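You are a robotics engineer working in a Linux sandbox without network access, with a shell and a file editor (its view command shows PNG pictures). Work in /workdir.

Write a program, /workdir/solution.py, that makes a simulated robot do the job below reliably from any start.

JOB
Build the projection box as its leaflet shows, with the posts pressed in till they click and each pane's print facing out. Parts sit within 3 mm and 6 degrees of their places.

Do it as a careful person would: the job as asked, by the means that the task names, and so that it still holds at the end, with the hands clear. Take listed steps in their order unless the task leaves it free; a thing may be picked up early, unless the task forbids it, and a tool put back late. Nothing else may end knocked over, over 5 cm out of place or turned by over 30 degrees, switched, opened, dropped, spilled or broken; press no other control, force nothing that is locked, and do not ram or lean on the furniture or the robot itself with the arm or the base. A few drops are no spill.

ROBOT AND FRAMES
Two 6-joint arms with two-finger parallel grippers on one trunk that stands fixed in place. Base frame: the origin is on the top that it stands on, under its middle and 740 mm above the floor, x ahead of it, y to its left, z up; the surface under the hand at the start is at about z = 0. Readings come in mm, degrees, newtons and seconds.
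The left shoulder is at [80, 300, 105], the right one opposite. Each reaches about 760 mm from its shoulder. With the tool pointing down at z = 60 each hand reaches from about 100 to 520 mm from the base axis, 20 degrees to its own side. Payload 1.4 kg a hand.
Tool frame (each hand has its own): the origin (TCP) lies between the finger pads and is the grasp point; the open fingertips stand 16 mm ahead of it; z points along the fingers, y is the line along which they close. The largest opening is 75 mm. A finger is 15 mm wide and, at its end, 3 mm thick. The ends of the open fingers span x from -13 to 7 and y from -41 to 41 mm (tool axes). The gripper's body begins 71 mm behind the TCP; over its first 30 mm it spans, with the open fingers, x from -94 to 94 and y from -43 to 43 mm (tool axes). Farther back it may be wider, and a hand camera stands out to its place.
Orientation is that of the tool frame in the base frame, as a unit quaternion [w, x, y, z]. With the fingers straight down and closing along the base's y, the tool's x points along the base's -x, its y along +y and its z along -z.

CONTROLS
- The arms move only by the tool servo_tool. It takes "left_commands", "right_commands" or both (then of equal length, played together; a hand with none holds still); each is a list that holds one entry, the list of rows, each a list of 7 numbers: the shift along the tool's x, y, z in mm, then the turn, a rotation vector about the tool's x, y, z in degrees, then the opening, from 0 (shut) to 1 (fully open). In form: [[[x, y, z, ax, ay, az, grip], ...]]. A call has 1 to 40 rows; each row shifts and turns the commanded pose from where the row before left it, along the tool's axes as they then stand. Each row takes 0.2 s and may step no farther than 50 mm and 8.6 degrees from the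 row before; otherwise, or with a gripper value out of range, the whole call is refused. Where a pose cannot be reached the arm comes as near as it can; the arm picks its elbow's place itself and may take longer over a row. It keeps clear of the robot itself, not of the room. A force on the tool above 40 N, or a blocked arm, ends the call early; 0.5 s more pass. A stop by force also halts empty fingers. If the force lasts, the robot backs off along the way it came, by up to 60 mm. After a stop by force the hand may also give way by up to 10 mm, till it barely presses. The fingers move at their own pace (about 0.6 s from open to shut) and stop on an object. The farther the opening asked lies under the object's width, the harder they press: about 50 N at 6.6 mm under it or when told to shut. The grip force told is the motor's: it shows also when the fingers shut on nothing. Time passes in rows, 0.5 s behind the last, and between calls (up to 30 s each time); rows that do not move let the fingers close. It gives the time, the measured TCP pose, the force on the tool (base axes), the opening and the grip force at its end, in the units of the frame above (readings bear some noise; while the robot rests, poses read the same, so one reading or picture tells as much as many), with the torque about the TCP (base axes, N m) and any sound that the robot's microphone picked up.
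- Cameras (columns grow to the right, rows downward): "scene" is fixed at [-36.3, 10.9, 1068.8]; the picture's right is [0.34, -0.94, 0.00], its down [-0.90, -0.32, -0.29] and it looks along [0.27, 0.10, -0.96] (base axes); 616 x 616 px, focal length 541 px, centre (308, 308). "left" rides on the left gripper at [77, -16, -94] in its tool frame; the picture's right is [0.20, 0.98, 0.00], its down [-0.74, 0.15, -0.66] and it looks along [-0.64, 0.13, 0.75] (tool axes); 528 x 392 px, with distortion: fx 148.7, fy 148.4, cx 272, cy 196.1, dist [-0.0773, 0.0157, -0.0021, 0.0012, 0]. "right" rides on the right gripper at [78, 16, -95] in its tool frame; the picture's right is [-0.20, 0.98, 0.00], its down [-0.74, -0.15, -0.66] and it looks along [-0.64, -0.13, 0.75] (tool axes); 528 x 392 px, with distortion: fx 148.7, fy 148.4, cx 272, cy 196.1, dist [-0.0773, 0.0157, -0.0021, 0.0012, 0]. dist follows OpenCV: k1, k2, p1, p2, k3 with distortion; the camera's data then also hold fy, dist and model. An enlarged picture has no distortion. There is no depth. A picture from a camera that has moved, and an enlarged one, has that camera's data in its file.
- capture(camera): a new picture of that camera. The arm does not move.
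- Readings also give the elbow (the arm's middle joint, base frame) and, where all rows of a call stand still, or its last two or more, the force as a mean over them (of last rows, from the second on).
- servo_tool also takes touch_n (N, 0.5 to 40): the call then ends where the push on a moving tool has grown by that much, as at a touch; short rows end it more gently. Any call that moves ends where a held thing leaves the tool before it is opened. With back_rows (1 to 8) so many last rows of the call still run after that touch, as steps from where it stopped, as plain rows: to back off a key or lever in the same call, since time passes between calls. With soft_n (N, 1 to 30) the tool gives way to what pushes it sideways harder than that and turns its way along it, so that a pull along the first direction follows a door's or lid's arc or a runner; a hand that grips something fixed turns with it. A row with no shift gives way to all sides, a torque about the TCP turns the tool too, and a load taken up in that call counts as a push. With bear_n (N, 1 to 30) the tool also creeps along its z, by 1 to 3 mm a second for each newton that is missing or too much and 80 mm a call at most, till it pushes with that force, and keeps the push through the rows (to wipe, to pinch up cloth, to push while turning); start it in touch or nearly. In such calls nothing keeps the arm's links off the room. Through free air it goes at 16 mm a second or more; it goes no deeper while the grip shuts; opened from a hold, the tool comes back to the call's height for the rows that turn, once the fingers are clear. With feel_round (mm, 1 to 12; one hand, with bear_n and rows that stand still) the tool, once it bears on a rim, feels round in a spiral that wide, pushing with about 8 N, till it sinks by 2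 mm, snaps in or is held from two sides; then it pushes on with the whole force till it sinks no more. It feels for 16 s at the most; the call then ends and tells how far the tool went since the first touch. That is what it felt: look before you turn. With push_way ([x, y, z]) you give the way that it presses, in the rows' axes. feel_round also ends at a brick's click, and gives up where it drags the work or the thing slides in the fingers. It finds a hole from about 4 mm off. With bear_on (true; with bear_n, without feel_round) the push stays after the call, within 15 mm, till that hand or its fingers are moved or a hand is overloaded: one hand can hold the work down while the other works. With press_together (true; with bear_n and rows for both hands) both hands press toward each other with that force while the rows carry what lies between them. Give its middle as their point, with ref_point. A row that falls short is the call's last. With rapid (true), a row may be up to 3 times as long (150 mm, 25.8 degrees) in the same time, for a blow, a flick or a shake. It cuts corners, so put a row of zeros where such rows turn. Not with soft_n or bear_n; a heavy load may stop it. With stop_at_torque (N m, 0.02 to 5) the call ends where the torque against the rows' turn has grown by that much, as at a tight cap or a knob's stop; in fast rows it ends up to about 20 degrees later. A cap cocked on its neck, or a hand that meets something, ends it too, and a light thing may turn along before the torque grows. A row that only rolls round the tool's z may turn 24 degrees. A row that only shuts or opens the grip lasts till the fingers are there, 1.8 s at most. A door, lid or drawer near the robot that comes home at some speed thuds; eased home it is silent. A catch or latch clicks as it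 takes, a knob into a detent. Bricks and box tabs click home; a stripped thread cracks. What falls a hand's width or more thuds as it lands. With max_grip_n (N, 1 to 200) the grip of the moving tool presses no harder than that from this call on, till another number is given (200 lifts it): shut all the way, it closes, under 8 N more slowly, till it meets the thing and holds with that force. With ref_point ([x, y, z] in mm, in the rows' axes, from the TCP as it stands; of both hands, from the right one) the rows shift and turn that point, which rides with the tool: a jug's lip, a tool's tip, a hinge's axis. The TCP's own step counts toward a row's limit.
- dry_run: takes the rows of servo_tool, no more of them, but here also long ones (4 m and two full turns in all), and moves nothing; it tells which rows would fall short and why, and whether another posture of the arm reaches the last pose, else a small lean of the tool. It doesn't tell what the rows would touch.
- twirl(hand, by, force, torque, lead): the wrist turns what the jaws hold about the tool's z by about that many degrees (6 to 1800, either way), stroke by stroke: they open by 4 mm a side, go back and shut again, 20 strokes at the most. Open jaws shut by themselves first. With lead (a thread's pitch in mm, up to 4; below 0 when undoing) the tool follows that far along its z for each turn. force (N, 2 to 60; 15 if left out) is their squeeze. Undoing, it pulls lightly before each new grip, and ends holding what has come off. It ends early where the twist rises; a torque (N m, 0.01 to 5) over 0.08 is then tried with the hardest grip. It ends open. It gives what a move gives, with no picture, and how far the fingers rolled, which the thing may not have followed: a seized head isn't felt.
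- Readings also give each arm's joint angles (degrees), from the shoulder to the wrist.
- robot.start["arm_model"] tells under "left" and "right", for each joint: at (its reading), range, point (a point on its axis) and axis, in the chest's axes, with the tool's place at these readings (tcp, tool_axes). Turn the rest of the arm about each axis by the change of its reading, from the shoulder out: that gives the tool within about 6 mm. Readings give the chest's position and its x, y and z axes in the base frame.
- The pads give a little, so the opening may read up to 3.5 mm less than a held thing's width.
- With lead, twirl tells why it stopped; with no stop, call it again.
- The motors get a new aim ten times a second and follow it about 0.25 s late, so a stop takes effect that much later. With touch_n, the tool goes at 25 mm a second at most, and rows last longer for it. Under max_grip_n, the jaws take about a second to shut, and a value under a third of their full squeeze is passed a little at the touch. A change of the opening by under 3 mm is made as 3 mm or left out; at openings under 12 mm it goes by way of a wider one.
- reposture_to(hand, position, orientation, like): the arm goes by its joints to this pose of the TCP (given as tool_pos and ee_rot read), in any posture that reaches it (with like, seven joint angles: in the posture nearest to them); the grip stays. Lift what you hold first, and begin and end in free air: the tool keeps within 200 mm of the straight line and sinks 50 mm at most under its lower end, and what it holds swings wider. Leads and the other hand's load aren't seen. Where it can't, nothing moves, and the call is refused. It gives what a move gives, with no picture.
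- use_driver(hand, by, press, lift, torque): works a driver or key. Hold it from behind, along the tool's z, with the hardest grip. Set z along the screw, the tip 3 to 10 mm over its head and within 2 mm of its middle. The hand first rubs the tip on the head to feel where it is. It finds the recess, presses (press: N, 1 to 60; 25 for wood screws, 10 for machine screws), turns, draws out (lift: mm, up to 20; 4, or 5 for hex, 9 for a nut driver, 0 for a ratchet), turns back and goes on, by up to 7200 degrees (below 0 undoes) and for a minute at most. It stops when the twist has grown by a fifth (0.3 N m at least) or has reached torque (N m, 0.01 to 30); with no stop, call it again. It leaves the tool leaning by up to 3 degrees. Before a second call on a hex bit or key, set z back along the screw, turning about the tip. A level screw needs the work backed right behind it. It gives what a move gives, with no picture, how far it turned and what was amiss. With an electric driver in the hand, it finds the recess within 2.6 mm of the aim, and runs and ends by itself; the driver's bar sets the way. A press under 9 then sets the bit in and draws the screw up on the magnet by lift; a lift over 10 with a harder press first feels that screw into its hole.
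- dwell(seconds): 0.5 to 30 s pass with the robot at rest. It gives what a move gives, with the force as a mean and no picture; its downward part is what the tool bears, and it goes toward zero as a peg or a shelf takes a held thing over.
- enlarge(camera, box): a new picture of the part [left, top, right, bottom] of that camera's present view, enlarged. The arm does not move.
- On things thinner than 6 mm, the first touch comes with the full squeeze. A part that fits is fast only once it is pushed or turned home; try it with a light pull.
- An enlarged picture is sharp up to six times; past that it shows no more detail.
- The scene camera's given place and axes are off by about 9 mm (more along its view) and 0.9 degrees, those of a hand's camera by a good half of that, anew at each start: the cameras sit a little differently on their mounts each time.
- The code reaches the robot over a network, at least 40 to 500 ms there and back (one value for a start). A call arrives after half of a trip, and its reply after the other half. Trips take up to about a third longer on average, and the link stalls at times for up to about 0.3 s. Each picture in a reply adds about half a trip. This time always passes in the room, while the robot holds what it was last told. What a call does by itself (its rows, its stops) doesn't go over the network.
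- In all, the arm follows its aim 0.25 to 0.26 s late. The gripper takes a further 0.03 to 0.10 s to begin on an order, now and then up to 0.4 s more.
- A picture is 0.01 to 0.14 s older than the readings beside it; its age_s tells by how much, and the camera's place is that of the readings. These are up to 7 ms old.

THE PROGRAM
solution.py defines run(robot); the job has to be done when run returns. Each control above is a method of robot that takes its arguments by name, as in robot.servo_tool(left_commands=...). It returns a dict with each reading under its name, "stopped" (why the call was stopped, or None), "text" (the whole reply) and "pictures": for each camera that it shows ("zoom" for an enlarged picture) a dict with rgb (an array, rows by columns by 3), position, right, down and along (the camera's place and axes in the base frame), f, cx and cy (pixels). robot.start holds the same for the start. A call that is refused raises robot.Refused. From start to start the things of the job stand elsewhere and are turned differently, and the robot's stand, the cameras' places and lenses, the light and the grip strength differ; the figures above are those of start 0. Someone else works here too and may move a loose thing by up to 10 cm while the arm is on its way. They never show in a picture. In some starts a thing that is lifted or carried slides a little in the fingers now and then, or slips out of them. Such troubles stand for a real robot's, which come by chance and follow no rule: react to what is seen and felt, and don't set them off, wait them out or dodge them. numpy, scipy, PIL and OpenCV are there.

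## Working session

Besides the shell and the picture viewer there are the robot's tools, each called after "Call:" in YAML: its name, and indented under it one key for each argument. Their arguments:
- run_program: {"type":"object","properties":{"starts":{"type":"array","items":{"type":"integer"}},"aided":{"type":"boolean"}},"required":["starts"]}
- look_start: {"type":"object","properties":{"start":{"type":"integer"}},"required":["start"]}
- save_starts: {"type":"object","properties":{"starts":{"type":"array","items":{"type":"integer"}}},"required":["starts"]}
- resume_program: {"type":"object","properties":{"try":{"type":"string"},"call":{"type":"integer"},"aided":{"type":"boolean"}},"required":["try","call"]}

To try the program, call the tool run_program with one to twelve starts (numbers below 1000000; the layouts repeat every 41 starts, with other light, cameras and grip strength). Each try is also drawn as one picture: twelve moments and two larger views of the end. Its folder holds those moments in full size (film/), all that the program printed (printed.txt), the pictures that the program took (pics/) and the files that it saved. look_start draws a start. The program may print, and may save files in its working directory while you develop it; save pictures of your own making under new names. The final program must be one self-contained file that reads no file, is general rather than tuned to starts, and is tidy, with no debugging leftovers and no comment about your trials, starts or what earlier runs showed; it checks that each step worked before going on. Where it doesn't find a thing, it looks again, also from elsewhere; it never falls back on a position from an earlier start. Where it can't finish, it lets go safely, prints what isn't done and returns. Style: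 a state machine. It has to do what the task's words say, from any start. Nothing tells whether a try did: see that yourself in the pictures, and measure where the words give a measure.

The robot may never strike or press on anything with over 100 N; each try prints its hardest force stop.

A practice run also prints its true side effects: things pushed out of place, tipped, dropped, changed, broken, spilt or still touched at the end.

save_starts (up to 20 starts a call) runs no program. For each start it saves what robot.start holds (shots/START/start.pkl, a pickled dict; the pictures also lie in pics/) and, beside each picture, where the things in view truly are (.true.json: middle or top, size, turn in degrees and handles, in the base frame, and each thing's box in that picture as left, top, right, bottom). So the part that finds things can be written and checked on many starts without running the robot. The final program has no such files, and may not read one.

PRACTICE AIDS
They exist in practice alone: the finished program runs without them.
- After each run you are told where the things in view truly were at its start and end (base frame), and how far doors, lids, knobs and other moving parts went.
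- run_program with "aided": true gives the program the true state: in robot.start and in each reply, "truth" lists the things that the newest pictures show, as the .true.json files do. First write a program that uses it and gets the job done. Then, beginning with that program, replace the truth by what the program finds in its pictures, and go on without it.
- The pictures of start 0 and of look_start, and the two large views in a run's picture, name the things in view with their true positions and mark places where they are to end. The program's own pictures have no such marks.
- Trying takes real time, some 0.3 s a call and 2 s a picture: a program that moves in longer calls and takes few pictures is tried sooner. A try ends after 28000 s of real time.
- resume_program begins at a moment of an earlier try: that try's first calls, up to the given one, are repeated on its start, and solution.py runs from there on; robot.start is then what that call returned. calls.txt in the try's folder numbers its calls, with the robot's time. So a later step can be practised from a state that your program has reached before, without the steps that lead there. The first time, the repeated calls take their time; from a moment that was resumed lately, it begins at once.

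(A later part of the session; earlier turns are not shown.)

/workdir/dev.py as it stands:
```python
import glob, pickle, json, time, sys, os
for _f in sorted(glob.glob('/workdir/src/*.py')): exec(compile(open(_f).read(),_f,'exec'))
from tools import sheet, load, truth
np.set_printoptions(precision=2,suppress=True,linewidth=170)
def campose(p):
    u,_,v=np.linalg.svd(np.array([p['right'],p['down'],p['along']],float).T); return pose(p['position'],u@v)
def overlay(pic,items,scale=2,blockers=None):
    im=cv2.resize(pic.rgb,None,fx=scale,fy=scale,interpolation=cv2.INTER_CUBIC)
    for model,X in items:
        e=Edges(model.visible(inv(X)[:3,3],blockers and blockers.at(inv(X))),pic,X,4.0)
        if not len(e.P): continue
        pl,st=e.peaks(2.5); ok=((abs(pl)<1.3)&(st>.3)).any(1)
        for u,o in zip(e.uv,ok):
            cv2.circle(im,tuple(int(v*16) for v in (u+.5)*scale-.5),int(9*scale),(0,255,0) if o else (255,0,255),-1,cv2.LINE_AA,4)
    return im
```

Call:
run_program:
  starts: [1024,1025,1026,1027,1028,1029,1030,1031,1032,1033,1034,1035]

```text
start 1024: the program ran to its end; ended at 1766 s after 776 calls; force stops 0; side effects: none; picture: runs/057_start1024/film.png
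truly, at the start (base frame, mm): projection base middle [322.0, -199.0, 15.0], turned 157.0 degrees; orange step block middle [148.0, 36.0, 35.0], turned -161.0 degrees; orange round boss middle [415.0, 13.0, 28.0], turned 88.0 degrees; blue pane middle [252.0, -522.0, 57.0], turned -98.0 degrees; green pane middle [337.0, -534.0, 57.0], turned -98.0 degrees; yellow pane middle [315.0, 226.0, 20.0], turned -111.0 degrees; grooved post middle [176.0, -431.0, 70.0], turned -98.0 degrees; grooved post middle [167.0, -490.0, 70.0], turned -98.0 degrees; grooved post middle [159.0, -549.0, 70.0], turned -98.0 degrees; grooved post middle [151.0, -609.0, 70.0], turned -98.0 degrees; projection box leaflet middle [567.0, -218.0, 133.0], turned -90.0 degrees; parts board middle [286.0, 114.0, 13.0], turned -90.0 degrees; parts board middle [277.0, -536.0, 14.0], turned -98.0 degrees; red drape middle [517.0, 610.0, 21.0], its own corners [[533.0, 645.0, 1.0], [431.0, 710.0, 1.0], [521.0, 528.0, 2.0], [614.0, 539.0, 1.0]], 24% lying open
truly, at the end (base frame, mm): projection base middle [322.0, -199.0, 15.0], turned 157.0 degrees; orange step block middle [322.0, -200.0, 45.0], turned 155.0 degrees; orange round boss middle [336.0, -207.0, 42.0], turned 18.0 degrees; blue pane middle [347.0, -140.0, 67.0], turned 157.0 degrees; green pane middle [262.0, -174.0, 67.0], turned -113.0 degrees; yellow pane middle [321.0, -199.0, 129.0], turned 157.0 degrees; grooved post middle [357.0, -284.0, 68.0], turned -113.0 degrees; grooved post middle [288.0, -114.0, 68.0], turned 67.0 degrees; grooved post middle [407.0, -165.0, 68.0], turned -23.0 degrees; grooved post middle [237.0, -234.0, 68.0], turned 67.0 degrees; projection box leaflet middle [567.0, -218.0, 133.0], turned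 -90.0 degrees; parts board middle [277.0, -536.0, 14.0], turned -98.0 degrees; parts board middle [286.0, 114.0, 13.0], turned -90.0 degrees
Setback in the state 'pick': no free way for the left arm
The projection box is built.

start 1025: the program ran to its end; ended at 1565 s after 613 calls; force stops 0; side effects: none; picture: runs/057_start1025/film.png
truly, at the start (base frame, mm): projection base middle [217.0, 118.0, 15.0], turned -81.0 degrees; orange round boss middle [326.0, 329.0, 28.0], turned 105.0 degrees; blue pane middle [306.0, -189.0, 57.0], turned -95.0 degrees; green pane middle [391.0, -197.0, 57.0], turned -95.0 degrees; yellow pane middle [346.0, 542.0, 23.0], turned -139.0 degrees; grooved post middle [225.0, -101.0, 70.0], turned -95.0 degrees; grooved post middle [220.0, -161.0, 70.0], turned -95.0 degrees; grooved post middle [214.0, -221.0, 70.0], turned -95.0 degrees; grooved post middle [209.0, -281.0, 70.0], turned -95.0 degrees; parts board middle [332.0, -201.0, 14.0], turned -95.0 degrees; parts board middle [302.0, 454.0, 13.0], turned -81.0 degrees; projection box leaflet middle [619.0, 104.0, 133.0], turned -91.0 degrees
truly, at the end (base frame, mm): projection base middle [217.0, 118.0, 15.0], turned -81.0 degrees; orange step block middle [216.0, 117.0, 45.0], turned -80.0 degrees; orange round boss middle [213.0, 133.0, 42.0], turned -47.0 degrees; blue pane middle [152.0, 107.0, 67.0], turned -81.0 degrees; green pane middle [226.0, 53.0, 67.0], turned 9.0 degrees; yellow pane middle [216.0, 118.0, 129.0], turned -81.0 degrees; grooved post middle [291.0, 63.0, 68.0], turned -82.0 degrees; grooved post middle [142.0, 172.0, 68.0], turned 9.0 degrees; grooved post middle [271.0, 192.0, 68.0], turned -81.0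 degrees; grooved post middle [162.0, 43.0, 68.0], turned -172.0 degrees; parts board middle [332.0, -200.0, 14.0], turned -95.0 degrees; parts board middle [302.0, 454.0, 13.0], turned -81.0 degrees
The projection box is built.

start 1026: the program ran to its end; ended at 1442 s after 605 calls; force stops 0; side effects: none; picture: runs/057_start1026/film.png
truly, at the start (base frame, mm): projection base middle [262.0, 167.0, 15.0], turned -45.0 degrees; orange step block middle [343.0, 400.0, 35.0], turned -153.0 degrees; orange round boss middle [191.0, 373.0, 28.0], turned 86.0 degrees; blue pane middle [292.0, -161.0, 57.0], turned -80.0 degrees; green pane middle [375.0, -146.0, 57.0], turned -80.0 degrees; yellow pane middle [406.0, 582.0, 23.0], turned 133.0 degrees; grooved post middle [190.0, -99.0, 70.0], turned -80.0 degrees; grooved post middle [201.0, -158.0, 70.0], turned -80.0 degrees; grooved post middle [212.0, -217.0, 70.0], turned -80.0 degrees; grooved post middle [222.0, -276.0, 70.0], turned -80.0 degrees; parts board middle [319.0, -166.0, 14.0], turned -80.0 degrees; parts board middle [340.0, 504.0, 13.0], turned -88.0 degrees; projection box leaflet middle [626.0, 160.0, 133.0], turned -90.0 degrees
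truly, at the end (base frame, mm): projection base middle [262.0, 167.0, 15.0], turned -45.0 degrees; orange step block middle [262.0, 168.0, 45.0], turned -44.0 degrees; orange round boss middle [250.0, 179.0, 42.0], turned 60.0 degrees; blue pane middle [216.0, 121.0, 67.0], turned -45.0 degrees; green pane middle [309.0, 122.0, 67.0], turned 45.0 degrees; yellow pane middle [263.0, 168.0, 129.0], turned -45.0 degrees; grooved post middle [261.0, 259.0, 68.0], turned 45.0 degrees; grooved post middle [170.0, 167.0, 68.0], turned 136.0 degrees; grooved post middle [354.0, 168.0, 68.0], turned 45.0 degrees; grooved post middle [263.0, 75.0, 68.0], turned -134.0 degrees; parts board middle [340.0, 504.0, 13.0], turned -88.0 degrees; parts board middle [319.0, -166.0, 14.0], turned -80.0 degrees
The projection box is built.

start 1027: the program ran to its end; ended at 1588 s after 654 calls; force stops 0; side effects: none; picture: runs/057_start1027/film.png
truly, at the start (base frame, mm): projection base middle [281.0, 103.0, 15.0], turned 101.0 degrees; orange step block middle [197.0, 561.0, 35.0], turned 108.0 degrees; orange round boss middle [203.0, 419.0, 28.0], turned -135.0 degrees; blue pane middle [298.0, -206.0, 57.0], turned -101.0 degrees; green pane middle [381.0, -223.0, 57.0], turned -101.0 degrees; yellow pane middle [425.0, 476.0, 25.0], turned 126.0 degrees; grooved post middle [227.0, -110.0, 70.0], turned -101.0 degrees; grooved post middle [215.0, -169.0, 70.0], turned -101.0 degrees; grooved post middle [203.0, -228.0, 70.0], turned -101.0 degrees; grooved post middle [191.0, -287.0, 70.0], turned -101.0 degrees; parts board middle [322.0, -221.0, 14.0], turned -101.0 degrees; parts board middle [356.0, 425.0, 13.0], turned -90.0 degrees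; projection box leaflet middle [626.0, 110.0, 133.0], turned -90.0 degrees
truly, at the end (base frame, mm): projection base middle [281.0, 103.0, 15.0], turned 101.0 degrees; orange step block middle [281.0, 103.0, 45.0], turned 101.0 degrees; orange round boss middle [284.0, 87.0, 42.0], turned 91.0 degrees; blue pane middle [345.0, 115.0, 67.0], turned 101.0 degrees; green pane middle [268.0, 166.0, 67.0], turned -169.0 degrees; yellow pane middle [282.0, 103.0, 129.0], turned 101.0 degrees; grooved post middle [205.0, 154.0, 68.0], turned 11.0 degrees; grooved post middle [357.0, 51.0, 68.0], turned -79.0 degrees; grooved post middle [332.0, 179.0, 68.0], turned -79.0 degrees; grooved post middle [230.0, 26.0, 68.0], turned -169.0 degrees; parts board middle [356.0, 425.0, 13.0], turned -90.0 degrees; parts board middle [322.0, -220.0, 14.0], turned -102.0 degrees
The projection box is built.

start 1028: the program ran to its end; ended at 1481 s after 641 calls; force stops 0; side effects: none; picture: runs/057_start1028/film.png
truly, at the start (base frame, mm): projection base middle [206.0, 60.0, 15.0], turned -91.0 degrees; orange step block middle [272.0, 242.0, 35.0], turned -136.0 degrees; orange round boss middle [198.0, 382.0, 28.0], turned 17.0 degrees; blue pane middle [310.0, -260.0, 57.0], turned -81.0 degrees; green pane middle [394.0, -247.0, 57.0], turned -81.0 degrees; yellow pane middle [419.0, 305.0, 25.0], turned 171.0 degrees; grooved post middle [210.0, -195.0, 70.0], turned -81.0 degrees; grooved post middle [219.0, -255.0, 70.0], turned -81.0 degrees; grooved post middle [229.0, -314.0, 70.0], turned -81.0 degrees; grooved post middle [238.0, -373.0, 70.0], turned -81.0 degrees; parts board middle [356.0, 375.0, 13.0], turned -90.0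 degrees; parts board middle [338.0, -266.0, 14.0], turned -81.0 degrees; projection box leaflet middle [626.0, 60.0, 133.0], turned -90.0 degrees
truly, at the end (base frame, mm): projection base middle [205.0, 60.0, 15.0], turned -91.0 degrees; orange step block middle [206.0, 60.0, 45.0], turned -91.0 degrees; orange round boss middle [206.0, 76.0, 42.0], turned 23.0 degrees; blue pane middle [141.0, 62.0, 67.0], turned -92.0 degrees; green pane middle [204.0, -4.0, 67.0], turned -1.0 degrees; yellow pane middle [205.0, 61.0, 129.0], turned -91.0 degrees; grooved post middle [142.0, 127.0, 68.0], turned -1.0 degrees; grooved post middle [269.0, -6.0, 68.0], turned -92.0 degrees; grooved post middle [272.0, 124.0, 68.0], turned -91.0 degrees; grooved post middle [139.0, -3.0, 68.0], turned -1.0 degrees; parts board middle [356.0, 375.0, 13.0], turned -90.0 degrees; parts board middle [337.0, -265.0, 14.0], turned -81.0 degrees
The projection box is built.

start 1029: the program ran to its end; ended at 2056 s after 810 calls; force stops 0; side effects: none; picture: runs/057_start1029/film.png
truly, at the start (base frame, mm): projection base middle [203.0, 38.0, 15.0], turned 147.0 degrees; orange step block middle [181.0, 324.0, 35.0], turned -29.0 degrees; orange round boss middle [230.0, 161.0, 14.0], turned -93.0 degrees; blue pane middle [308.0, -259.0, 57.0], turned -89.0 degrees; green pane middle [393.0, -258.0, 57.0], turned -89.0 degrees; yellow pane middle [305.0, 495.0, 19.0], turned 114.0 degrees; grooved post middle [218.0, -181.0, 70.0], turned -89.0 degrees; grooved post middle [219.0, -241.0, 70.0], turned -89.0 degrees; grooved post middle [221.0, -301.0, 70.0], turned -89.0 degrees; grooved post middle [222.0, -361.0, 70.0], turned -89.0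 degrees; parts board middle [335.0, -269.0, 14.0], turned -89.0 degrees; parts board middle [330.0, 375.0, 13.0], turned -85.0 degrees; projection box leaflet middle [624.0, 72.0, 133.0], turned -88.0 degrees
truly, at the end (base frame, mm): projection base middle [203.0, 38.0, 15.0], turned 147.0 degrees; orange step block middle [203.0, 39.0, 45.0], turned 147.0 degrees; orange round boss middle [216.0, 30.0, 42.0], turned -108.0 degrees; blue pane middle [239.0, 92.0, 67.0], turned 147.0 degrees; green pane middle [149.0, 74.0, 67.0], turned -123.0 degrees; yellow pane middle [203.0, 39.0, 129.0], turned 147.0 degrees; grooved post middle [113.0, 20.0, 68.0], turned 57.0 degrees; grooved post middle [185.0, 128.0, 68.0], turned -33.0 degrees; grooved post middle [222.0, -52.0, 68.0], turned -123.0 degrees; grooved post middle [293.0, 57.0, 68.0], turned -33.0 degrees; parts board middle [330.0, 375.0, 13.0], turned -85.0 degrees; parts board middle [334.0, -266.0, 14.0], turned -89.0 degrees
Setback in the state 'pick': a pose is out of reach
The projection box is built.

start 1030: the program ran to its end; ended at 1624 s after 652 calls; force stops 0; side effects: none; picture: runs/057_start1030/film.png
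truly, at the start (base frame, mm): projection base middle [331.0, 51.0, 15.0], turned -166.0 degrees; orange step block middle [273.0, 279.0, 35.0], turned -62.0 degrees; orange round boss middle [308.0, 464.0, 20.0], turned -119.0 degrees; blue pane middle [319.0, -298.0, 57.0], turned -91.0 degrees; green pane middle [403.0, -300.0, 57.0], turned -91.0 degrees; yellow pane middle [466.0, 335.0, 21.0], turned 83.0 degrees; grooved post middle [232.0, -217.0, 70.0], turned -91.0 degrees; grooved post middle [231.0, -277.0, 70.0], turned -91.0 degrees; grooved post middle [230.0, -337.0, 70.0], turned -91.0 degrees; grooved post middle [229.0, -397.0, 70.0], turned -91.0 degrees; parts board middle [345.0, -309.0, 14.0], turned -91.0 degrees; parts board middle [320.0, 322.0, 13.0], turned -89.0 degrees; projection box leaflet middle [626.0, 10.0, 133.0], turned -90.0 degrees
truly, at the end (base frame, mm): projection base middle [331.0, 51.0, 15.0], turned -166.0 degrees; orange step block middle [331.0, 52.0, 45.0], turned -164.0 degrees; orange round boss middle [346.0, 56.0, 42.0], turned -54.0 degrees; blue pane middle [315.0, 114.0, 67.0], turned -166.0 degrees; green pane middle [268.0, 35.0, 67.0], turned -76.0 degrees; yellow pane middle [332.0, 52.0, 129.0], turned -166.0 degrees; grooved post middle [410.0, 4.0, 68.0], turned -76.0 degrees; grooved post middle [378.0, 130.0, 68.0], turned -76.0 degrees; grooved post middle [252.0, 98.0, 68.0], turned 15.0 degrees; grooved post middle [284.0, -28.0, 68.0], turned -76.0 degrees; parts board middle [345.0, -307.0, 14.0], turned -91.0 degrees; parts board middle [320.0, 322.0, 13.0], turned -89.0 degrees
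The projection box is built.

start 1031: the program ran to its end; ended at 1539 s after 667 calls; force stops 0; side effects: none; picture: runs/057_start1031/film.png
truly, at the start (base frame, mm): projection base middle [210.0, 67.0, 15.0], turned 153.0 degrees; orange step block middle [189.0, 286.0, 34.0], turned 128.0 degrees; orange round boss middle [303.0, 330.0, 28.0], turned -179.0 degrees; blue pane middle [330.0, -245.0, 57.0], turned -90.0 degrees; green pane middle [415.0, -245.0, 57.0], turned -90.0 degrees; yellow pane middle [450.0, 419.0, 26.0], turned 135.0 degrees; grooved post middle [241.0, -165.0, 70.0], turned -90.0 degrees; grooved post middle [241.0, -225.0, 70.0], turned -90.0 degrees; grooved post middle [241.0, -285.0, 70.0], turned -90.0 degrees; grooved post middle [241.0, -345.0, 70.0], turned -90.0 degrees; parts board middle [356.0, -255.0, 14.0], turned -90.0 degrees; parts board middle [356.0, 375.0, 13.0], turned -90.0 degrees; projection box leaflet middle [626.0, 60.0, 133.0], turned -90.0 degrees
truly, at the end (base frame, mm): projection base middle [210.0, 67.0, 15.0], turned 153.0 degrees; orange step block middle [210.0, 67.0, 45.0], turned 153.0 degrees; orange round boss middle [225.0, 60.0, 42.0], turned 97.0 degrees; blue pane middle [240.0, 124.0, 67.0], turned 153.0 degrees; green pane middle [153.0, 96.0, 67.0], turned -117.0 degrees; yellow pane middle [211.0, 67.0, 129.0], turned 153.0 degrees; grooved post middle [123.0, 38.0, 68.0], turned -117.0 degrees; grooved post middle [182.0, 154.0, 68.0], turned -29.0 degrees; grooved post middle [239.0, -21.0, 68.0], turned -117.0 degrees; grooved post middle [298.0, 95.0, 68.0], turned -117.0 degrees; parts board middle [356.0, 375.0, 13.0], turned -90.0 degrees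; parts board middle [356.0, -253.0, 14.0], turned -90.0 degrees
The projection box is built.

start 1032: the program ran to its end; ended at 1535 s after 600 calls; force stops 0; side effects: none; picture: runs/057_start1032/film.png
truly, at the start (base frame, mm): projection base middle [246.0, 4.0, 15.0], turned 105.0 degrees; orange step block middle [208.0, 188.0, 34.0], turned -6.0 degrees; orange round boss middle [368.0, 137.0, 20.0], turned 69.0 degrees; blue pane middle [324.0, -280.0, 57.0], turned -90.0 degrees; green pane middle [404.0, -280.0, 57.0], turned -90.0 degrees; yellow pane middle [316.0, 461.0, 20.0], turned -73.0 degrees; grooved post middle [231.0, -201.0, 70.0], turned -90.0 degrees; grooved post middle [232.0, -261.0, 70.0], turned -90.0 degrees; grooved post middle [232.0, -321.0, 70.0], turned -90.0 degrees; grooved post middle [233.0, -381.0, 70.0], turned -90.0 degrees; parts board middle [347.0, -290.0, 14.0], turned -90.0 degrees; parts board middle [320.0, 351.0, 13.0], turned -79.0 degrees; projection box leaflet middle [625.0, 22.0, 133.0], turned -90.0 degrees
truly, at the end (base frame, mm): projection base middle [246.0, 4.0, 15.0], turned 105.0 degrees; orange step block middle [245.0, 5.0, 45.0], turned 105.0 degrees; orange round boss middle [250.0, -11.0, 42.0], turned -18.0 degrees; blue pane middle [308.0, 22.0, 67.0], turned 105.0 degrees; green pane middle [229.0, 68.0, 67.0], turned -165.0 degrees; yellow pane middle [246.0, 5.0, 129.0], turned 105.0 degrees; grooved post middle [325.0, -41.0, 68.0], turned -75.0 degrees; grooved post middle [291.0, 84.0, 68.0], turned 15.0 degrees; grooved post middle [166.0, 50.0, 68.0], turned 16.0 degrees; grooved post middle [200.0, -75.0, 68.0], turned 14.0 degrees; parts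 board middle [320.0, 351.0, 13.0], turned -79.0 degrees; parts board middle [347.0, -290.0, 14.0], turned -90.0 degrees
The projection box is built.

start 1033: the program ran to its end; ended at 1648 s after 603 calls; force stops 0; side effects: none; picture: runs/057_start1033/film.png
truly, at the start (base frame, mm): projection base middle [231.0, 91.0, 15.0], turned -73.0 degrees; orange step block middle [224.0, 322.0, 35.0], turned -160.0 degrees; orange round boss middle [194.0, 511.0, 28.0], turned 144.0 degrees; blue pane middle [298.0, -181.0, 57.0], turned -91.0 degrees; green pane middle [383.0, -182.0, 57.0], turned -91.0 degrees; yellow pane middle [478.0, 436.0, 22.0], turned -8.0 degrees; grooved post middle [210.0, -99.0, 70.0], turned -91.0 degrees; grooved post middle [209.0, -159.0, 70.0], turned -91.0 degrees; grooved post middle [208.0, -219.0, 70.0], turned -91.0 degrees; grooved post middle [208.0, -279.0, 70.0], turned -91.0 degrees; parts board middle [324.0, -191.0, 14.0], turned -91.0 degrees; parts board middle [343.0, 412.0, 13.0], turned -92.0 degrees; projection box leaflet middle [626.0, 118.0, 133.0], turned -91.0 degrees
truly, at the end (base frame, mm): projection base middle [231.0, 91.0, 15.0], turned -73.0 degrees; orange step block middle [230.0, 91.0, 45.0], turned -73.0 degrees; orange round boss middle [226.0, 107.0, 42.0], turned -49.0 degrees; blue pane middle [169.0, 72.0, 67.0], turned -73.0 degrees; green pane middle [249.0, 29.0, 67.0], turned 17.0 degrees; yellow pane middle [231.0, 91.0, 129.0], turned -73.0 degrees; grooved post middle [274.0, 172.0, 68.0], turned -74.0 degrees; grooved post middle [150.0, 135.0, 68.0], turned 17.0 degrees; grooved post middle [312.0, 47.0, 68.0], turned 16.0 degrees; grooved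 post middle [187.0, 10.0, 68.0], turned -163.0 degrees; parts board middle [343.0, 412.0, 13.0], turned -92.0 degrees; parts board middle [323.0, -190.0, 14.0], turned -91.0 degrees
The projection box is built.

start 1034: the program ran to its end; ended at 2308 s after 959 calls; force stops 0; side effects: none; picture: runs/057_start1034/film.png
truly, at the start (base frame, mm): projection base middle [253.0, -210.0, 15.0], turned -159.0 degrees; orange step block middle [159.0, -9.0, 35.0], turned 115.0 degrees; orange round boss middle [137.0, 165.0, 20.0], turned -93.0 degrees; blue pane middle [238.0, -531.0, 57.0], turned -86.0 degrees; green pane middle [323.0, -525.0, 57.0], turned -86.0 degrees; yellow pane middle [375.0, 145.0, 27.0], turned 78.0 degrees; grooved post middle [144.0, -457.0, 70.0], turned -86.0 degrees; grooved post middle [148.0, -517.0, 70.0], turned -86.0 degrees; grooved post middle [152.0, -577.0, 70.0], turned -86.0 degrees; grooved post middle [157.0, -637.0, 70.0], turned -86.0 degrees; projection box leaflet middle [576.0, -190.0, 133.0], turned -90.0 degrees; parts board middle [306.0, 125.0, 13.0], turned -90.0 degrees; parts board middle [265.0, -539.0, 14.0], turned -86.0 degrees; red drape middle [517.0, 610.0, 21.0], its own corners [[533.0, 645.0, 1.0], [431.0, 710.0, 1.0], [521.0, 528.0, 2.0], [614.0, 539.0, 1.0]], 24% lying open
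truly, at the end (base frame, mm): projection base middle [253.0, -211.0, 15.0], turned -158.0 degrees; orange step block middle [253.0, -211.0, 45.0], turned -158.0 degrees; orange round boss middle [267.0, -205.0, 42.0], turned -110.0 degrees; blue pane middle [229.0, -150.0, 67.0], turned -158.0 degrees; green pane middle [239.0, 79.0, 18.0], turned -116.0 degrees; yellow pane middle [375.0, 145.0, 27.0], turned 78.0 degrees; grooved post middle [290.0, -127.0, 68.0], turned 22.0 degrees; grooved post middle [217.0, -296.0, 68.0], turned 22.0 degrees; grooved post middle [337.0, -248.0, 68.0], turned 22.0 degrees; grooved post middle [169.0, -175.0, 68.0], turned 22.0 degrees; projection box leaflet middle [576.0, -190.0, 133.0], turned -90.0 degrees; parts board middle [265.0, -539.0, 14.0], turned -86.0 degrees; parts board middle [306.0, 125.0, 13.0], turned -90.0 degrees; red drape middle [517.0, 610.0, 21.0], its own corners [[533.0, 645.0, 1.0], [431.0, 710.0, 1.0], [521.0, 528.0, 2.0], [614.0, 539.0, 1.0]], 24% lying open
Setback in the state 'back_off': the green pane does not go in
Setback in the state 'align': the base is not where it was
Setback in the state 'align': the green pane is not where it was
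Setback in the state 'align': the green pane is not where it was
Setback in the state 'align': the green pane is not where it was
Setback in the state 'pass_on': the fingers did not get the green pane
Setback in the state 'pass_on': the fingers did not get the green pane
Setback in the state 'pass_on': the fingers did not get the green pane
Setback in the state 'pass_on': the fingers did not get the green pane
Setback in the state 'pass_on': the fingers did not get the green pane
Setback in the state 'pass_on': the fingers did not get the green pane
Not mounted: green pane, top.

start 1035: the program ran to its end; ended at 1763 s after 732 calls; force stops 0; side effects: none; picture: runs/057_start1035/film.png
truly, at the start (base frame, mm): projection base middle [375.0, 155.0, 15.0], turned -21.0 degrees; orange step block middle [437.0, 356.0, 35.0], turned 173.0 degrees; orange round boss middle [199.0, 438.0, 28.0], turned -35.0 degrees; blue pane middle [305.0, -172.0, 57.0], turned -86.0 degrees; green pane middle [390.0, -166.0, 57.0], turned -86.0 degrees; yellow pane middle [387.0, 545.0, 24.0], turned -10.0 degrees; grooved post middle [211.0, -99.0, 70.0], turned -86.0 degrees; grooved post middle [216.0, -159.0, 70.0], turned -86.0 degrees; grooved post middle [220.0, -218.0, 70.0], turned -86.0 degrees; grooved post middle [224.0, -278.0, 70.0], turned -86.0 degrees; parts board middle [311.0, 476.0, 13.0], turned -87.0 degrees; parts board middle [332.0, -181.0, 14.0], turned -86.0 degrees
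truly, at the end (base frame, mm): projection base middle [375.0, 155.0, 15.0], turned -21.0 degrees; orange step block middle [375.0, 156.0, 45.0], turned -21.0 degrees; orange round boss middle [361.0, 161.0, 42.0], turned -133.0 degrees; blue pane middle [352.0, 95.0, 67.0], turned -21.0 degrees; green pane middle [436.0, 133.0, 67.0], turned 69.0 degrees; yellow pane middle [375.0, 155.0, 129.0], turned -21.0 degrees; grooved post middle [413.0, 72.0, 68.0], turned -21.0 degrees; grooved post middle [459.0, 193.0, 68.0], turned -21.0 degrees; grooved post middle [337.0, 239.0, 68.0], turned -110.0 degrees; grooved post middle [291.0, 117.0, 68.0], turned 70.0 degrees; parts board middle [311.0, 476.0, 13.0], turned -87.0 degrees; parts board middle [332.0, -176.0, 14.0], turned -87.0 degrees
Setback in the state 'pick': a pose was not reached
The projection box is built.
```

```bash
cd /workdir && cmp solution.py tmp/solution_055.py && echo same; df -h . | tail -1; wc -l src/*.py; cat runs/057_start1034/printed.txt; ls runs/057_start1034/pics | wc -l; sed -n '690,959p' runs/057_start1034/calls.txt | cut -c1-60 | awk '{printf "%s:%s:%s ", $1,$2,$4} END {print ""}' | fold -w 220; cat tmp/build.sh; cat devrun.py | head -120
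```

```text
same
/dev/vda        252G   52G   31G  63% /
   190 src/a_geometry.py
   311 src/b_vision.py
   170 src/c_kinematics.py
   213 src/d_arm.py
   146 src/e_space.py
   270 src/f_shapes.py
   308 src/g_cell.py
   153 src/h_find.py
   158 src/h_plan.py
   177 src/i_hands.py
   215 src/j_mount.py
   256 src/m_job.py
  2567 total
Setback in the state 'back_off': the green pane does not go in
Setback in the state 'align': the base is not where it was
Setback in the state 'align': the green pane is not where it was
Setback in the state 'align': the green pane is not where it was
Setback in the state 'align': the green pane is not where it was
Setback in the state 'pass_on': the fingers did not get the green pane
Setback in the state 'pass_on': the fingers did not get the green pane
Setback in the state 'pass_on': the fingers did not get the green pane
Setback in the state 'pass_on': the fingers did not get the green pane
Setback in the state 'pass_on': the fingers did not get the green pane
Setback in the state 'pass_on': the fingers did not get the green pane
Not mounted: green pane, top.
576
690:1606.4:servo_tool 691:1607.4:servo_tool 692:1611.6:servo_tool 693:1612.4:reposture_to 694:1612.5:enlarge 695:1612.7:enlarge 696:1623.7:servo_tool 697:1625.2:servo_tool 698:1626.6:servo_tool 699:1628.2:servo_tool 700:
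1629.6:servo_tool 701:1631.0:servo_tool 702:1632.5:servo_tool 703:1633.9:servo_tool 704:1635.3:servo_tool 705:1636.7:servo_tool 706:1638.1:servo_tool 707:1639.5:servo_tool 708:1641.0:servo_tool 709:1642.3:servo_tool 710:
1646.6:servo_tool 711:1647.4:reposture_to 712:1647.5:enlarge 713:1647.6:enlarge 714:1665.5:servo_tool 715:1666.9:servo_tool 716:1668.3:servo_tool 717:1668.4:enlarge 718:1668.5:enlarge 719:1686.1:servo_tool 720:1686.2:enl
arge 721:1686.4:enlarge 722:1703.0:servo_tool 723:1704.4:servo_tool 724:1704.5:enlarge 725:1704.7:enlarge 726:1723.2:servo_tool 727:1729.0:servo_tool 728:1730.6:servo_tool 729:1732.2:servo_tool 730:1733.8:servo_tool 731:
1734.8:servo_tool 732:1736.4:servo_tool 733:1737.2:reposture_to 734:1737.3:enlarge 735:1737.5:enlarge 736:1753.2:servo_tool 737:1754.0:reposture_to 738:1754.1:enlarge 739:1754.2:enlarge 740:1766.1:enlarge 741:1766.2:enla
rge 742:1780.8:servo_tool 743:1782.2:servo_tool 744:1783.6:servo_tool 745:1785.0:servo_tool 746:1786.4:servo_tool 747:1787.9:servo_tool 748:1789.3:servo_tool 749:1790.7:servo_tool 750:1792.1:servo_tool 751:1793.5:servo_t
ool 752:1794.9:servo_tool 753:1796.3:servo_tool 754:1797.8:servo_tool 755:1799.2:servo_tool 756:1801.4:servo_tool 757:1802.2:reposture_to 758:1802.3:enlarge 759:1802.5:enlarge 760:1816.6:servo_tool 761:1818.0:servo_tool 
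762:1819.4:servo_tool 763:1820.8:servo_tool 764:1822.2:servo_tool 765:1823.7:servo_tool 766:1825.1:servo_tool 767:1826.5:servo_tool 768:1827.9:servo_tool 769:1829.3:servo_tool 770:1830.7:servo_tool 771:1832.1:servo_tool 
772:1833.5:servo_tool 773:1835.1:servo_tool 774:1837.2:servo_tool 775:1838.0:reposture_to 776:1838.1:enlarge 777:1838.2:enlarge 778:1848.8:dwell 779:1851.5:servo_tool 780:1851.6:enlarge 781:1852.5:enlarge 782:1854.1:capt
ure 783:1855.5:enlarge 784:1869.3:capture 785:1869.5:capture 786:1878.5:servo_tool 787:1880.1:servo_tool 788:1880.9:reposture_to 789:1885.8:servo_tool 790:1886.7:reposture_to 791:1886.8:capture 792:1888.0:enlarge 793:191
6.3:servo_tool 794:1917.2:reposture_to 795:1925.8:servo_tool 796:1926.6:reposture_to 797:1926.7:enlarge 798:1927.8:enlarge 799:1936.2:servo_tool 800:1937.0:reposture_to 801:1939.9:servo_tool 802:1940.7:reposture_to 803:1
940.8:enlarge 804:1940.9:enlarge 805:1954.4:dwell 806:1957.0:servo_tool 807:1957.1:enlarge 808:1958.1:enlarge 809:1962.3:servo_tool 810:1963.1:reposture_to 811:1963.2:enlarge 812:1964.2:enlarge 813:1973.2:servo_tool 814:
1974.0:reposture_to 815:1977.0:servo_tool 816:1977.8:reposture_to 817:1977.9:enlarge 818:1978.0:enlarge 819:1988.9:enlarge 820:1989.1:enlarge 821:2001.6:dwell 822:2004.2:servo_tool 823:2004.3:enlarge 824:2005.2:enlarge 8
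25:2010.8:servo_tool 826:2011.7:reposture_to 827:2013.5:servo_tool 828:2014.3:reposture_to 829:2014.4:enlarge 830:2015.4:enlarge 831:2022.8:servo_tool 832:2023.6:reposture_to 833:2026.5:servo_tool 834:2027.3:reposture_to
 835:2027.4:enlarge 836:2027.5:enlarge 837:2039.8:dwell 838:2042.4:servo_tool 839:2042.5:enlarge 840:2043.4:enlarge 841:2051.9:servo_tool 842:2052.7:reposture_to 843:2052.8:enlarge 844:2053.7:enlarge 845:2061.2:servo_too
l 846:2062.0:reposture_to 847:2062.2:enlarge 848:2064.5:servo_tool 849:2066.2:servo_tool 850:2068.2:servo_tool 851:2069.2:servo_tool 852:2070.6:servo_tool 853:2072.2:servo_tool 854:2074.8:servo_tool 855:2076.9:dwell 856:
2077.0:enlarge 857:2078.1:enlarge 858:2086.7:servo_tool 859:2087.5:reposture_to 860:2087.6:enlarge 861:2088.7:enlarge 862:2098.8:servo_tool 863:2099.6:reposture_to 864:2099.7:enlarge 865:2102.0:servo_tool 866:2103.6:serv
o_tool 867:2105.6:servo_tool 868:2107.0:servo_tool 869:2108.6:servo_tool 870:2111.2:servo_tool 871:2113.3:dwell 872:2113.4:enlarge 873:2114.4:enlarge 874:2123.6:servo_tool 875:2124.4:reposture_to 876:2129.8:servo_tool 87
7:2130.6:reposture_to 878:2130.7:enlarge 879:2131.7:enlarge 880:2138.7:servo_tool 881:2139.5:reposture_to 882:2139.6:enlarge 883:2141.7:servo_tool 884:2143.1:servo_tool 885:2144.1:servo_tool 886:2145.1:servo_tool 887:214
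7.2:servo_tool 888:2148.2:servo_tool 889:2149.2:servo_tool 890:2150.6:servo_tool 891:2152.2:servo_tool 892:2154.8:servo_tool 893:2156.9:dwell 894:2157.0:enlarge 895:2158.0:enlarge 896:2166.2:servo_tool 897:2167.0:repostu
re_to 898:2167.1:enlarge 899:2168.2:enlarge 900:2177.9:servo_tool 901:2178.7:reposture_to 902:2178.8:enlarge 903:2180.9:servo_tool 904:2182.3:servo_tool 905:2184.4:servo_tool 906:2185.4:servo_tool 907:2186.4:servo_tool 9
08:2187.4:servo_tool 909:2188.8:servo_tool 910:2190.4:servo_tool 911:2193.0:servo_tool 912:2195.1:dwell 913:2195.2:enlarge 914:2196.2:enlarge 915:2205.0:servo_tool 916:2205.8:reposture_to 917:2214.5:servo_tool 918:2216.1
:servo_tool 919:2216.9:reposture_to 920:2217.0:enlarge 921:2218.0:enlarge 922:2226.1:servo_tool 923:2226.9:reposture_to 924:2227.0:enlarge 925:2229.7:servo_tool 926:2231.1:servo_tool 927:2232.1:servo_tool 928:2234.5:serv
o_tool 929:2235.5:servo_tool 930:2236.5:servo_tool 931:2237.9:servo_tool 932:2239.3:servo_tool 933:2242.4:servo_tool 934:2244.6:dwell 935:2244.7:enlarge 936:2245.5:enlarge 937:2253.4:servo_tool 938:2254.3:reposture_to 93
9:2254.4:enlarge 940:2255.2:enlarge 941:2264.4:servo_tool 942:2265.2:reposture_to 943:2265.3:enlarge 944:2267.4:servo_tool 945:2268.8:servo_tool 946:2270.8:servo_tool 947:2272.2:servo_tool 948:2273.6:servo_tool 949:2276.
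2:servo_tool 950:2278.3:dwell 951:2283.2:servo_tool 952:2284.0:reposture_to 953:2291.8:servo_tool 954:2292.7:reposture_to 955:2297.1:servo_tool 956:2298.7:servo_tool 957:2302.1:servo_tool 958:2307.3:servo_tool 959:2308.1
:reposture_to 
#!/bin/bash
# final: self-contained; dev: stub
cd /workdir
if [ "$1" = dev ]; then printf 'import sys\nsys.path.insert(0,"/workdir")\nfrom devrun import run\n' > solution.py; else cat src/*.py > solution.py; python -m py_compile solution.py; fi
wc -l solution.py
import dev, inspect, traceback, io, re
from dev import *
sys.path.insert(0,'/workdir/tmp')
CFG=json.load(open('/workdir/tmp/cfg.json'))
HERE=os.path.basename(os.getcwd())
NAMES={'base':'projection base','block':'orange step block','boss':'orange round boss','post':'grooved post','blue pane':'blue pane','green pane':'green pane','top':'yellow pane','leaflet':'projection box leaflet'}
LOGF=open('log.txt','w')
class Proxy:
    def __init__(s,robot,n): s.robot,s.n,s.start,s.Refused,s.last,s.truth=robot,n,robot.start,robot.Refused,robot.start,robot.start.get('truth',[])
    def __getattr__(s,name):
        f=getattr(s.robot,name)
        def call(**k):
            s.n+=1; r=f(**k); s.last=r if 't' in r else s.last
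            if r.get('pictures') and r.get('truth'): s.truth=r['truth']; watch(s.truth)
            extra=[l for l in r['text'].split('\n') if not re.match(r'(t:|left_|right_|chest|truth|\w+ joints allow)',l)]
            if name=='servo_tool' and extra: log('   text',extra)
            return r
        return call
R=None; SEEN=[]; JOB=[None]
def watch(th):
    held=[NAMES[a.load.name] for a in JOB[0].cell.arms if a.load] if JOB[0] else []
    for u in th:
        if u['name'] in held or u['name']=='grooved post' or 'yaw' not in u or 'tilt' not in u: continue
        c=[v for v in SEEN if v['name']==u['name'] and (u['name']!='parts board' or norm(np.subtract(u['centre'],v['centre']))<200)]
        if not c: SEEN.append(dict(u)); continue
        d=np.subtract(u['centre'],c[0]['centre']); y=wrap(u['yaw']-c[0]['yaw'])
        if norm(d)>2.5 or (abs(y)>1.5 and 'boss' not in u['name']): log('SHIFT',u['name'],d.round(),round(y),'tilt',u['tilt']); c[0].update(u)
def true_error(t,T):
    cell=JOB[0].cell; b=[v for v in SEEN if v['name']==NAMES['base']]
    if not b or not cell.calibration.places: return ''
    return versus(t,flat(*b[0]['centre'][:2],0,b[0]['yaw'])@inv(cell.calibration.base())@T,R.truth)
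def log(*a):
    print('%3d %6.1f'%(R.n,R.last.get('t',0)),*a,file=LOGF,flush=True)
_fit=dev.fit; NF=[0]
def fit_logged(model,pictures,priors,cov,blockers=None,*a,**k):
    k.update(zip(('keep','tries'),a)); t0=time.time(); f=_fit(model,pictures,priors,cov,blockers,**k); fr=inspect.stack()[1]; loc=fr.frame.f_locals
    if CFG.get('quiet') and fr.function in CFG['quiet']: return f
    NF[0]+=1; who=getattr(loc.get('arm') or loc.get('eye'),'name','?')[0]; what=getattr(loc.get('thing'),'name','') if fr.function!='base_in' else ''
    log('  fit%03d'%NF[0],fr.function,who,what,'share %.2f n %d'%(f.share,f.count),'moved',twist(inv(priors[0])@f.X).round(1),'d %d'%norm(f.X[:3,3]),'%.1fs'%(time.time()-t0))
    os.makedirs('fits',exist_ok=True)
    cv2.imwrite('fits/%03d.jpg'%NF[0],np.hstack([cv2.resize(overlay(p,[(model,f.X)],1.5,blockers),(792,588)) for p in pictures])[:,:,::-1])
    pickle.dump((model,[(p.f,p.centre,p.rgb) for p in pictures],priors,cov,blockers,k,f.X),open('fits/%03d.pkl'%NF[0],'wb')) if CFG.get('dump') else None
    return f
dev.fit=fit_logged
def wrap_after(cls,name,say):
    old=getattr(cls,name)
    def new(self,*a,**k):
        r=old(self,*a,**k); log('  '+name,*say(self,r,*a)); return r
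    setattr(cls,name,new)
def mstate(m): return ('gaps',m.gaps(m.place()).mean(0).round(1),'rot',rotvec(m.place()[:3,:3]@(m.seat.T@m.turn)[:3,:3].T).round(1),'F',m.arm.force.round(0),'w',m.arm.width)
for n in ('arrive','gauge','hover','align','peck','coax','back_off','lower','press','inspect'):
    if hasattr(Mounting,n): wrap_after(Mounting,n,lambda m,r,*a:(r if r is not None else '',)+mstate(m))
wrap_after(Mounting,'align',lambda m,r,*a:('   landing',m.landing(m.arm.q)[0].round(1).tolist()))
def zs(Z,seat): return (Z[:3,3]-seat.T[:3,3]).round(1), rotvec(Z[:3,:3]@seat.T[:3,:3].T).round(1)
wrap_after(Cell,'over_base',lambda c,r,arm,thing,Z,cov,seat,*a:(arm.name,)+((*zs(r[0],seat),'sig',np.sqrt(np.diag(r[1])).round(1)) if r else ('None',)))
wrap_after(Arm,'fingers',lambda a,r,o:(a.name,o,a.width,a.force.round(0)))
wrap_after(Arm,'press',lambda a,r,p,f:(a.name,f,apply(a.tool,p).round(1),a.force.round(0),a.clicked))
wrap_after(Planner,'plan',lambda P,p,*a:(P.thing.name,p and ([(x.name[0],int(k),int(np.arccos(-P.shape.grasps[k][2,2].clip(-1,1))/DEG)) for x,k in p.holds],round(float(p.cost),1))))
def alltruth(s):
    th=truth(s)
    for f in glob.glob(f'/workdir/shots/{s}/pics/*.true.json')+glob.glob(f'/workdir/shots/{s+41}/pics/*.true.json'): th+=[t for t in json.load(open(f))['things'] if not any(t['name']==u['name'] and norm(np.subtract(t['centre'],u['centre']))<10 for u in th)]
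    return th
def from_truth(cell,th):
    th=list(th)
    for t in cell.things:
        c=[u for u in th if u['name']==NAMES[t.name]]
        if not c: continue
        u=c[0]; th.remove(u); T=flat(*u['centre'],u['yaw'])
        if t.name=='boss' and u['tilt']>45: T=T@pose(R=about(1,u['tilt']))
        t.T=T@pose(-t.shape.middle); t.cov=carry(spread(4,4,3,*[1+u['tilt']*.7]*2,2),pose(t.shape.middle))
        if t.name=='leaflet': t.T=flat(u['centre'][0]-90,u['centre'][1],0,u['yaw']+90)
        t.first_seen=t.T
    cell.base.T[2,3]=0; cell.calibration.new_place(cell.base.T)
def versus(t,T,th):
    c=[u for u in th if u['name']==NAMES[t.name]]
    if not c: return '??'
    m=apply(T,t.shape.middle); u=min(c,key=lambda u:norm(m-u['centre'])); per={'post':90,'boss':1}.get(t.name,360)
    dy=wrap(yaw_of(T)-u['yaw']-(90 if t.name=='leaflet' else 0),per); dt=tilt_of(T)-u['tilt']; d=m-u['centre']
    return '(%d %d %d, %d %d)'%(*d,dy,dt)+('BAD' if norm(d[:2])>45 or abs(dy)>12 or abs(dt)>20 else '')
wrap_after(Cell,'sight',lambda c,r,arm,t,*a:('true error',true_error(t,t.T)))
_spot=dev.spot
def spot_logged(cell,eye,picture,thing):
    f=_spot(cell,eye,picture,thing)
    log(' spot',eye.name,thing.name,f and '%.2f %s'%(f.score,versus(thing,eye.camera@f.X,R.truth))); return f
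dev.spot=spot_logged; TH=[[]]
_nudge=Arm.nudge
def nudge_logged(a,c):
    q=a.q; _nudge(a,c); log('    nudge',c.round(2),(a.q-q).round(2))
Arm.nudge=nudge_logged
def dev_print(*a): log('PRINT',*a); print(R.n,*a)
dev.print=dev_print
class Pk(pickle.Pickler):
    def persistent_id(s,o): return 'robot' if isinstance(o,Proxy) else None
class Upk(pickle.Unpickler):
    def persistent_load(s,i): return R
def run(robot):
    global R
    res=CFG.get('resume'); res=res[HERE.split('start')[1]] if isinstance(res,dict) else res; R=Proxy(robot,int(res.split('/')[-1].split('_')[0]) if res else 0)
    start=int(HERE.split('start')[1]); TH[0]=alltruth(start%41)
    if res:
        job,state=Upk(open('/workdir/runs/'+res,'rb')).load()
        for a in job.cell.arms:
            if 'left_tool_pos' in robot.start: a.read(robot.start)
        exec(CFG.get('patch',''),globals(),dict(job=job,cell=job.cell)); state=CFG.get('state',state)
    else:
        job,state=Job(R),'start'
        if CFG.get('truth'): from_truth(job.cell,alltruth(start%41))
    if not res and 'patch' in CFG: exec(CFG['patch'],globals(),dict(job=job,cell=job.cell)); state=CFG.get('state',state)
    JOB[0]=job; os.makedirs('ck',exist_ok=True); counts={}; t0=time.time()
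    while state:
        counts[state]=counts.get(state,0)+1
        tr,job.trouble=job.trouble,None; Pk(open('ck/%d_%s.pkl'%(R.n,state),'wb')).dump((job,state)); job.trouble=tr
        log('STATE',state,'(real %d s)'%(time.time()-t0))
        if CFG.get('stop',{}).get(state)==counts[state]: break
        before=job.trouble
        try:
            state=job.step(state)
            if job.trouble is not before: log('TROUBLE',' < '.join('%s:%d'%(x.name,x.lineno) for x in traceback.extract_tb(job.trouble.__traceback__)[::-1]),type(job.trouble).__name__); job.trouble=job.trouble.with_traceback(None)
            if job.setbacks>=CFG.get('setbacks',99): break
        except Exception: log(traceback.format_exc()); print(traceback.format_exc()[-300:]); break
```

View /workdir/runs/057_start1034/film.png

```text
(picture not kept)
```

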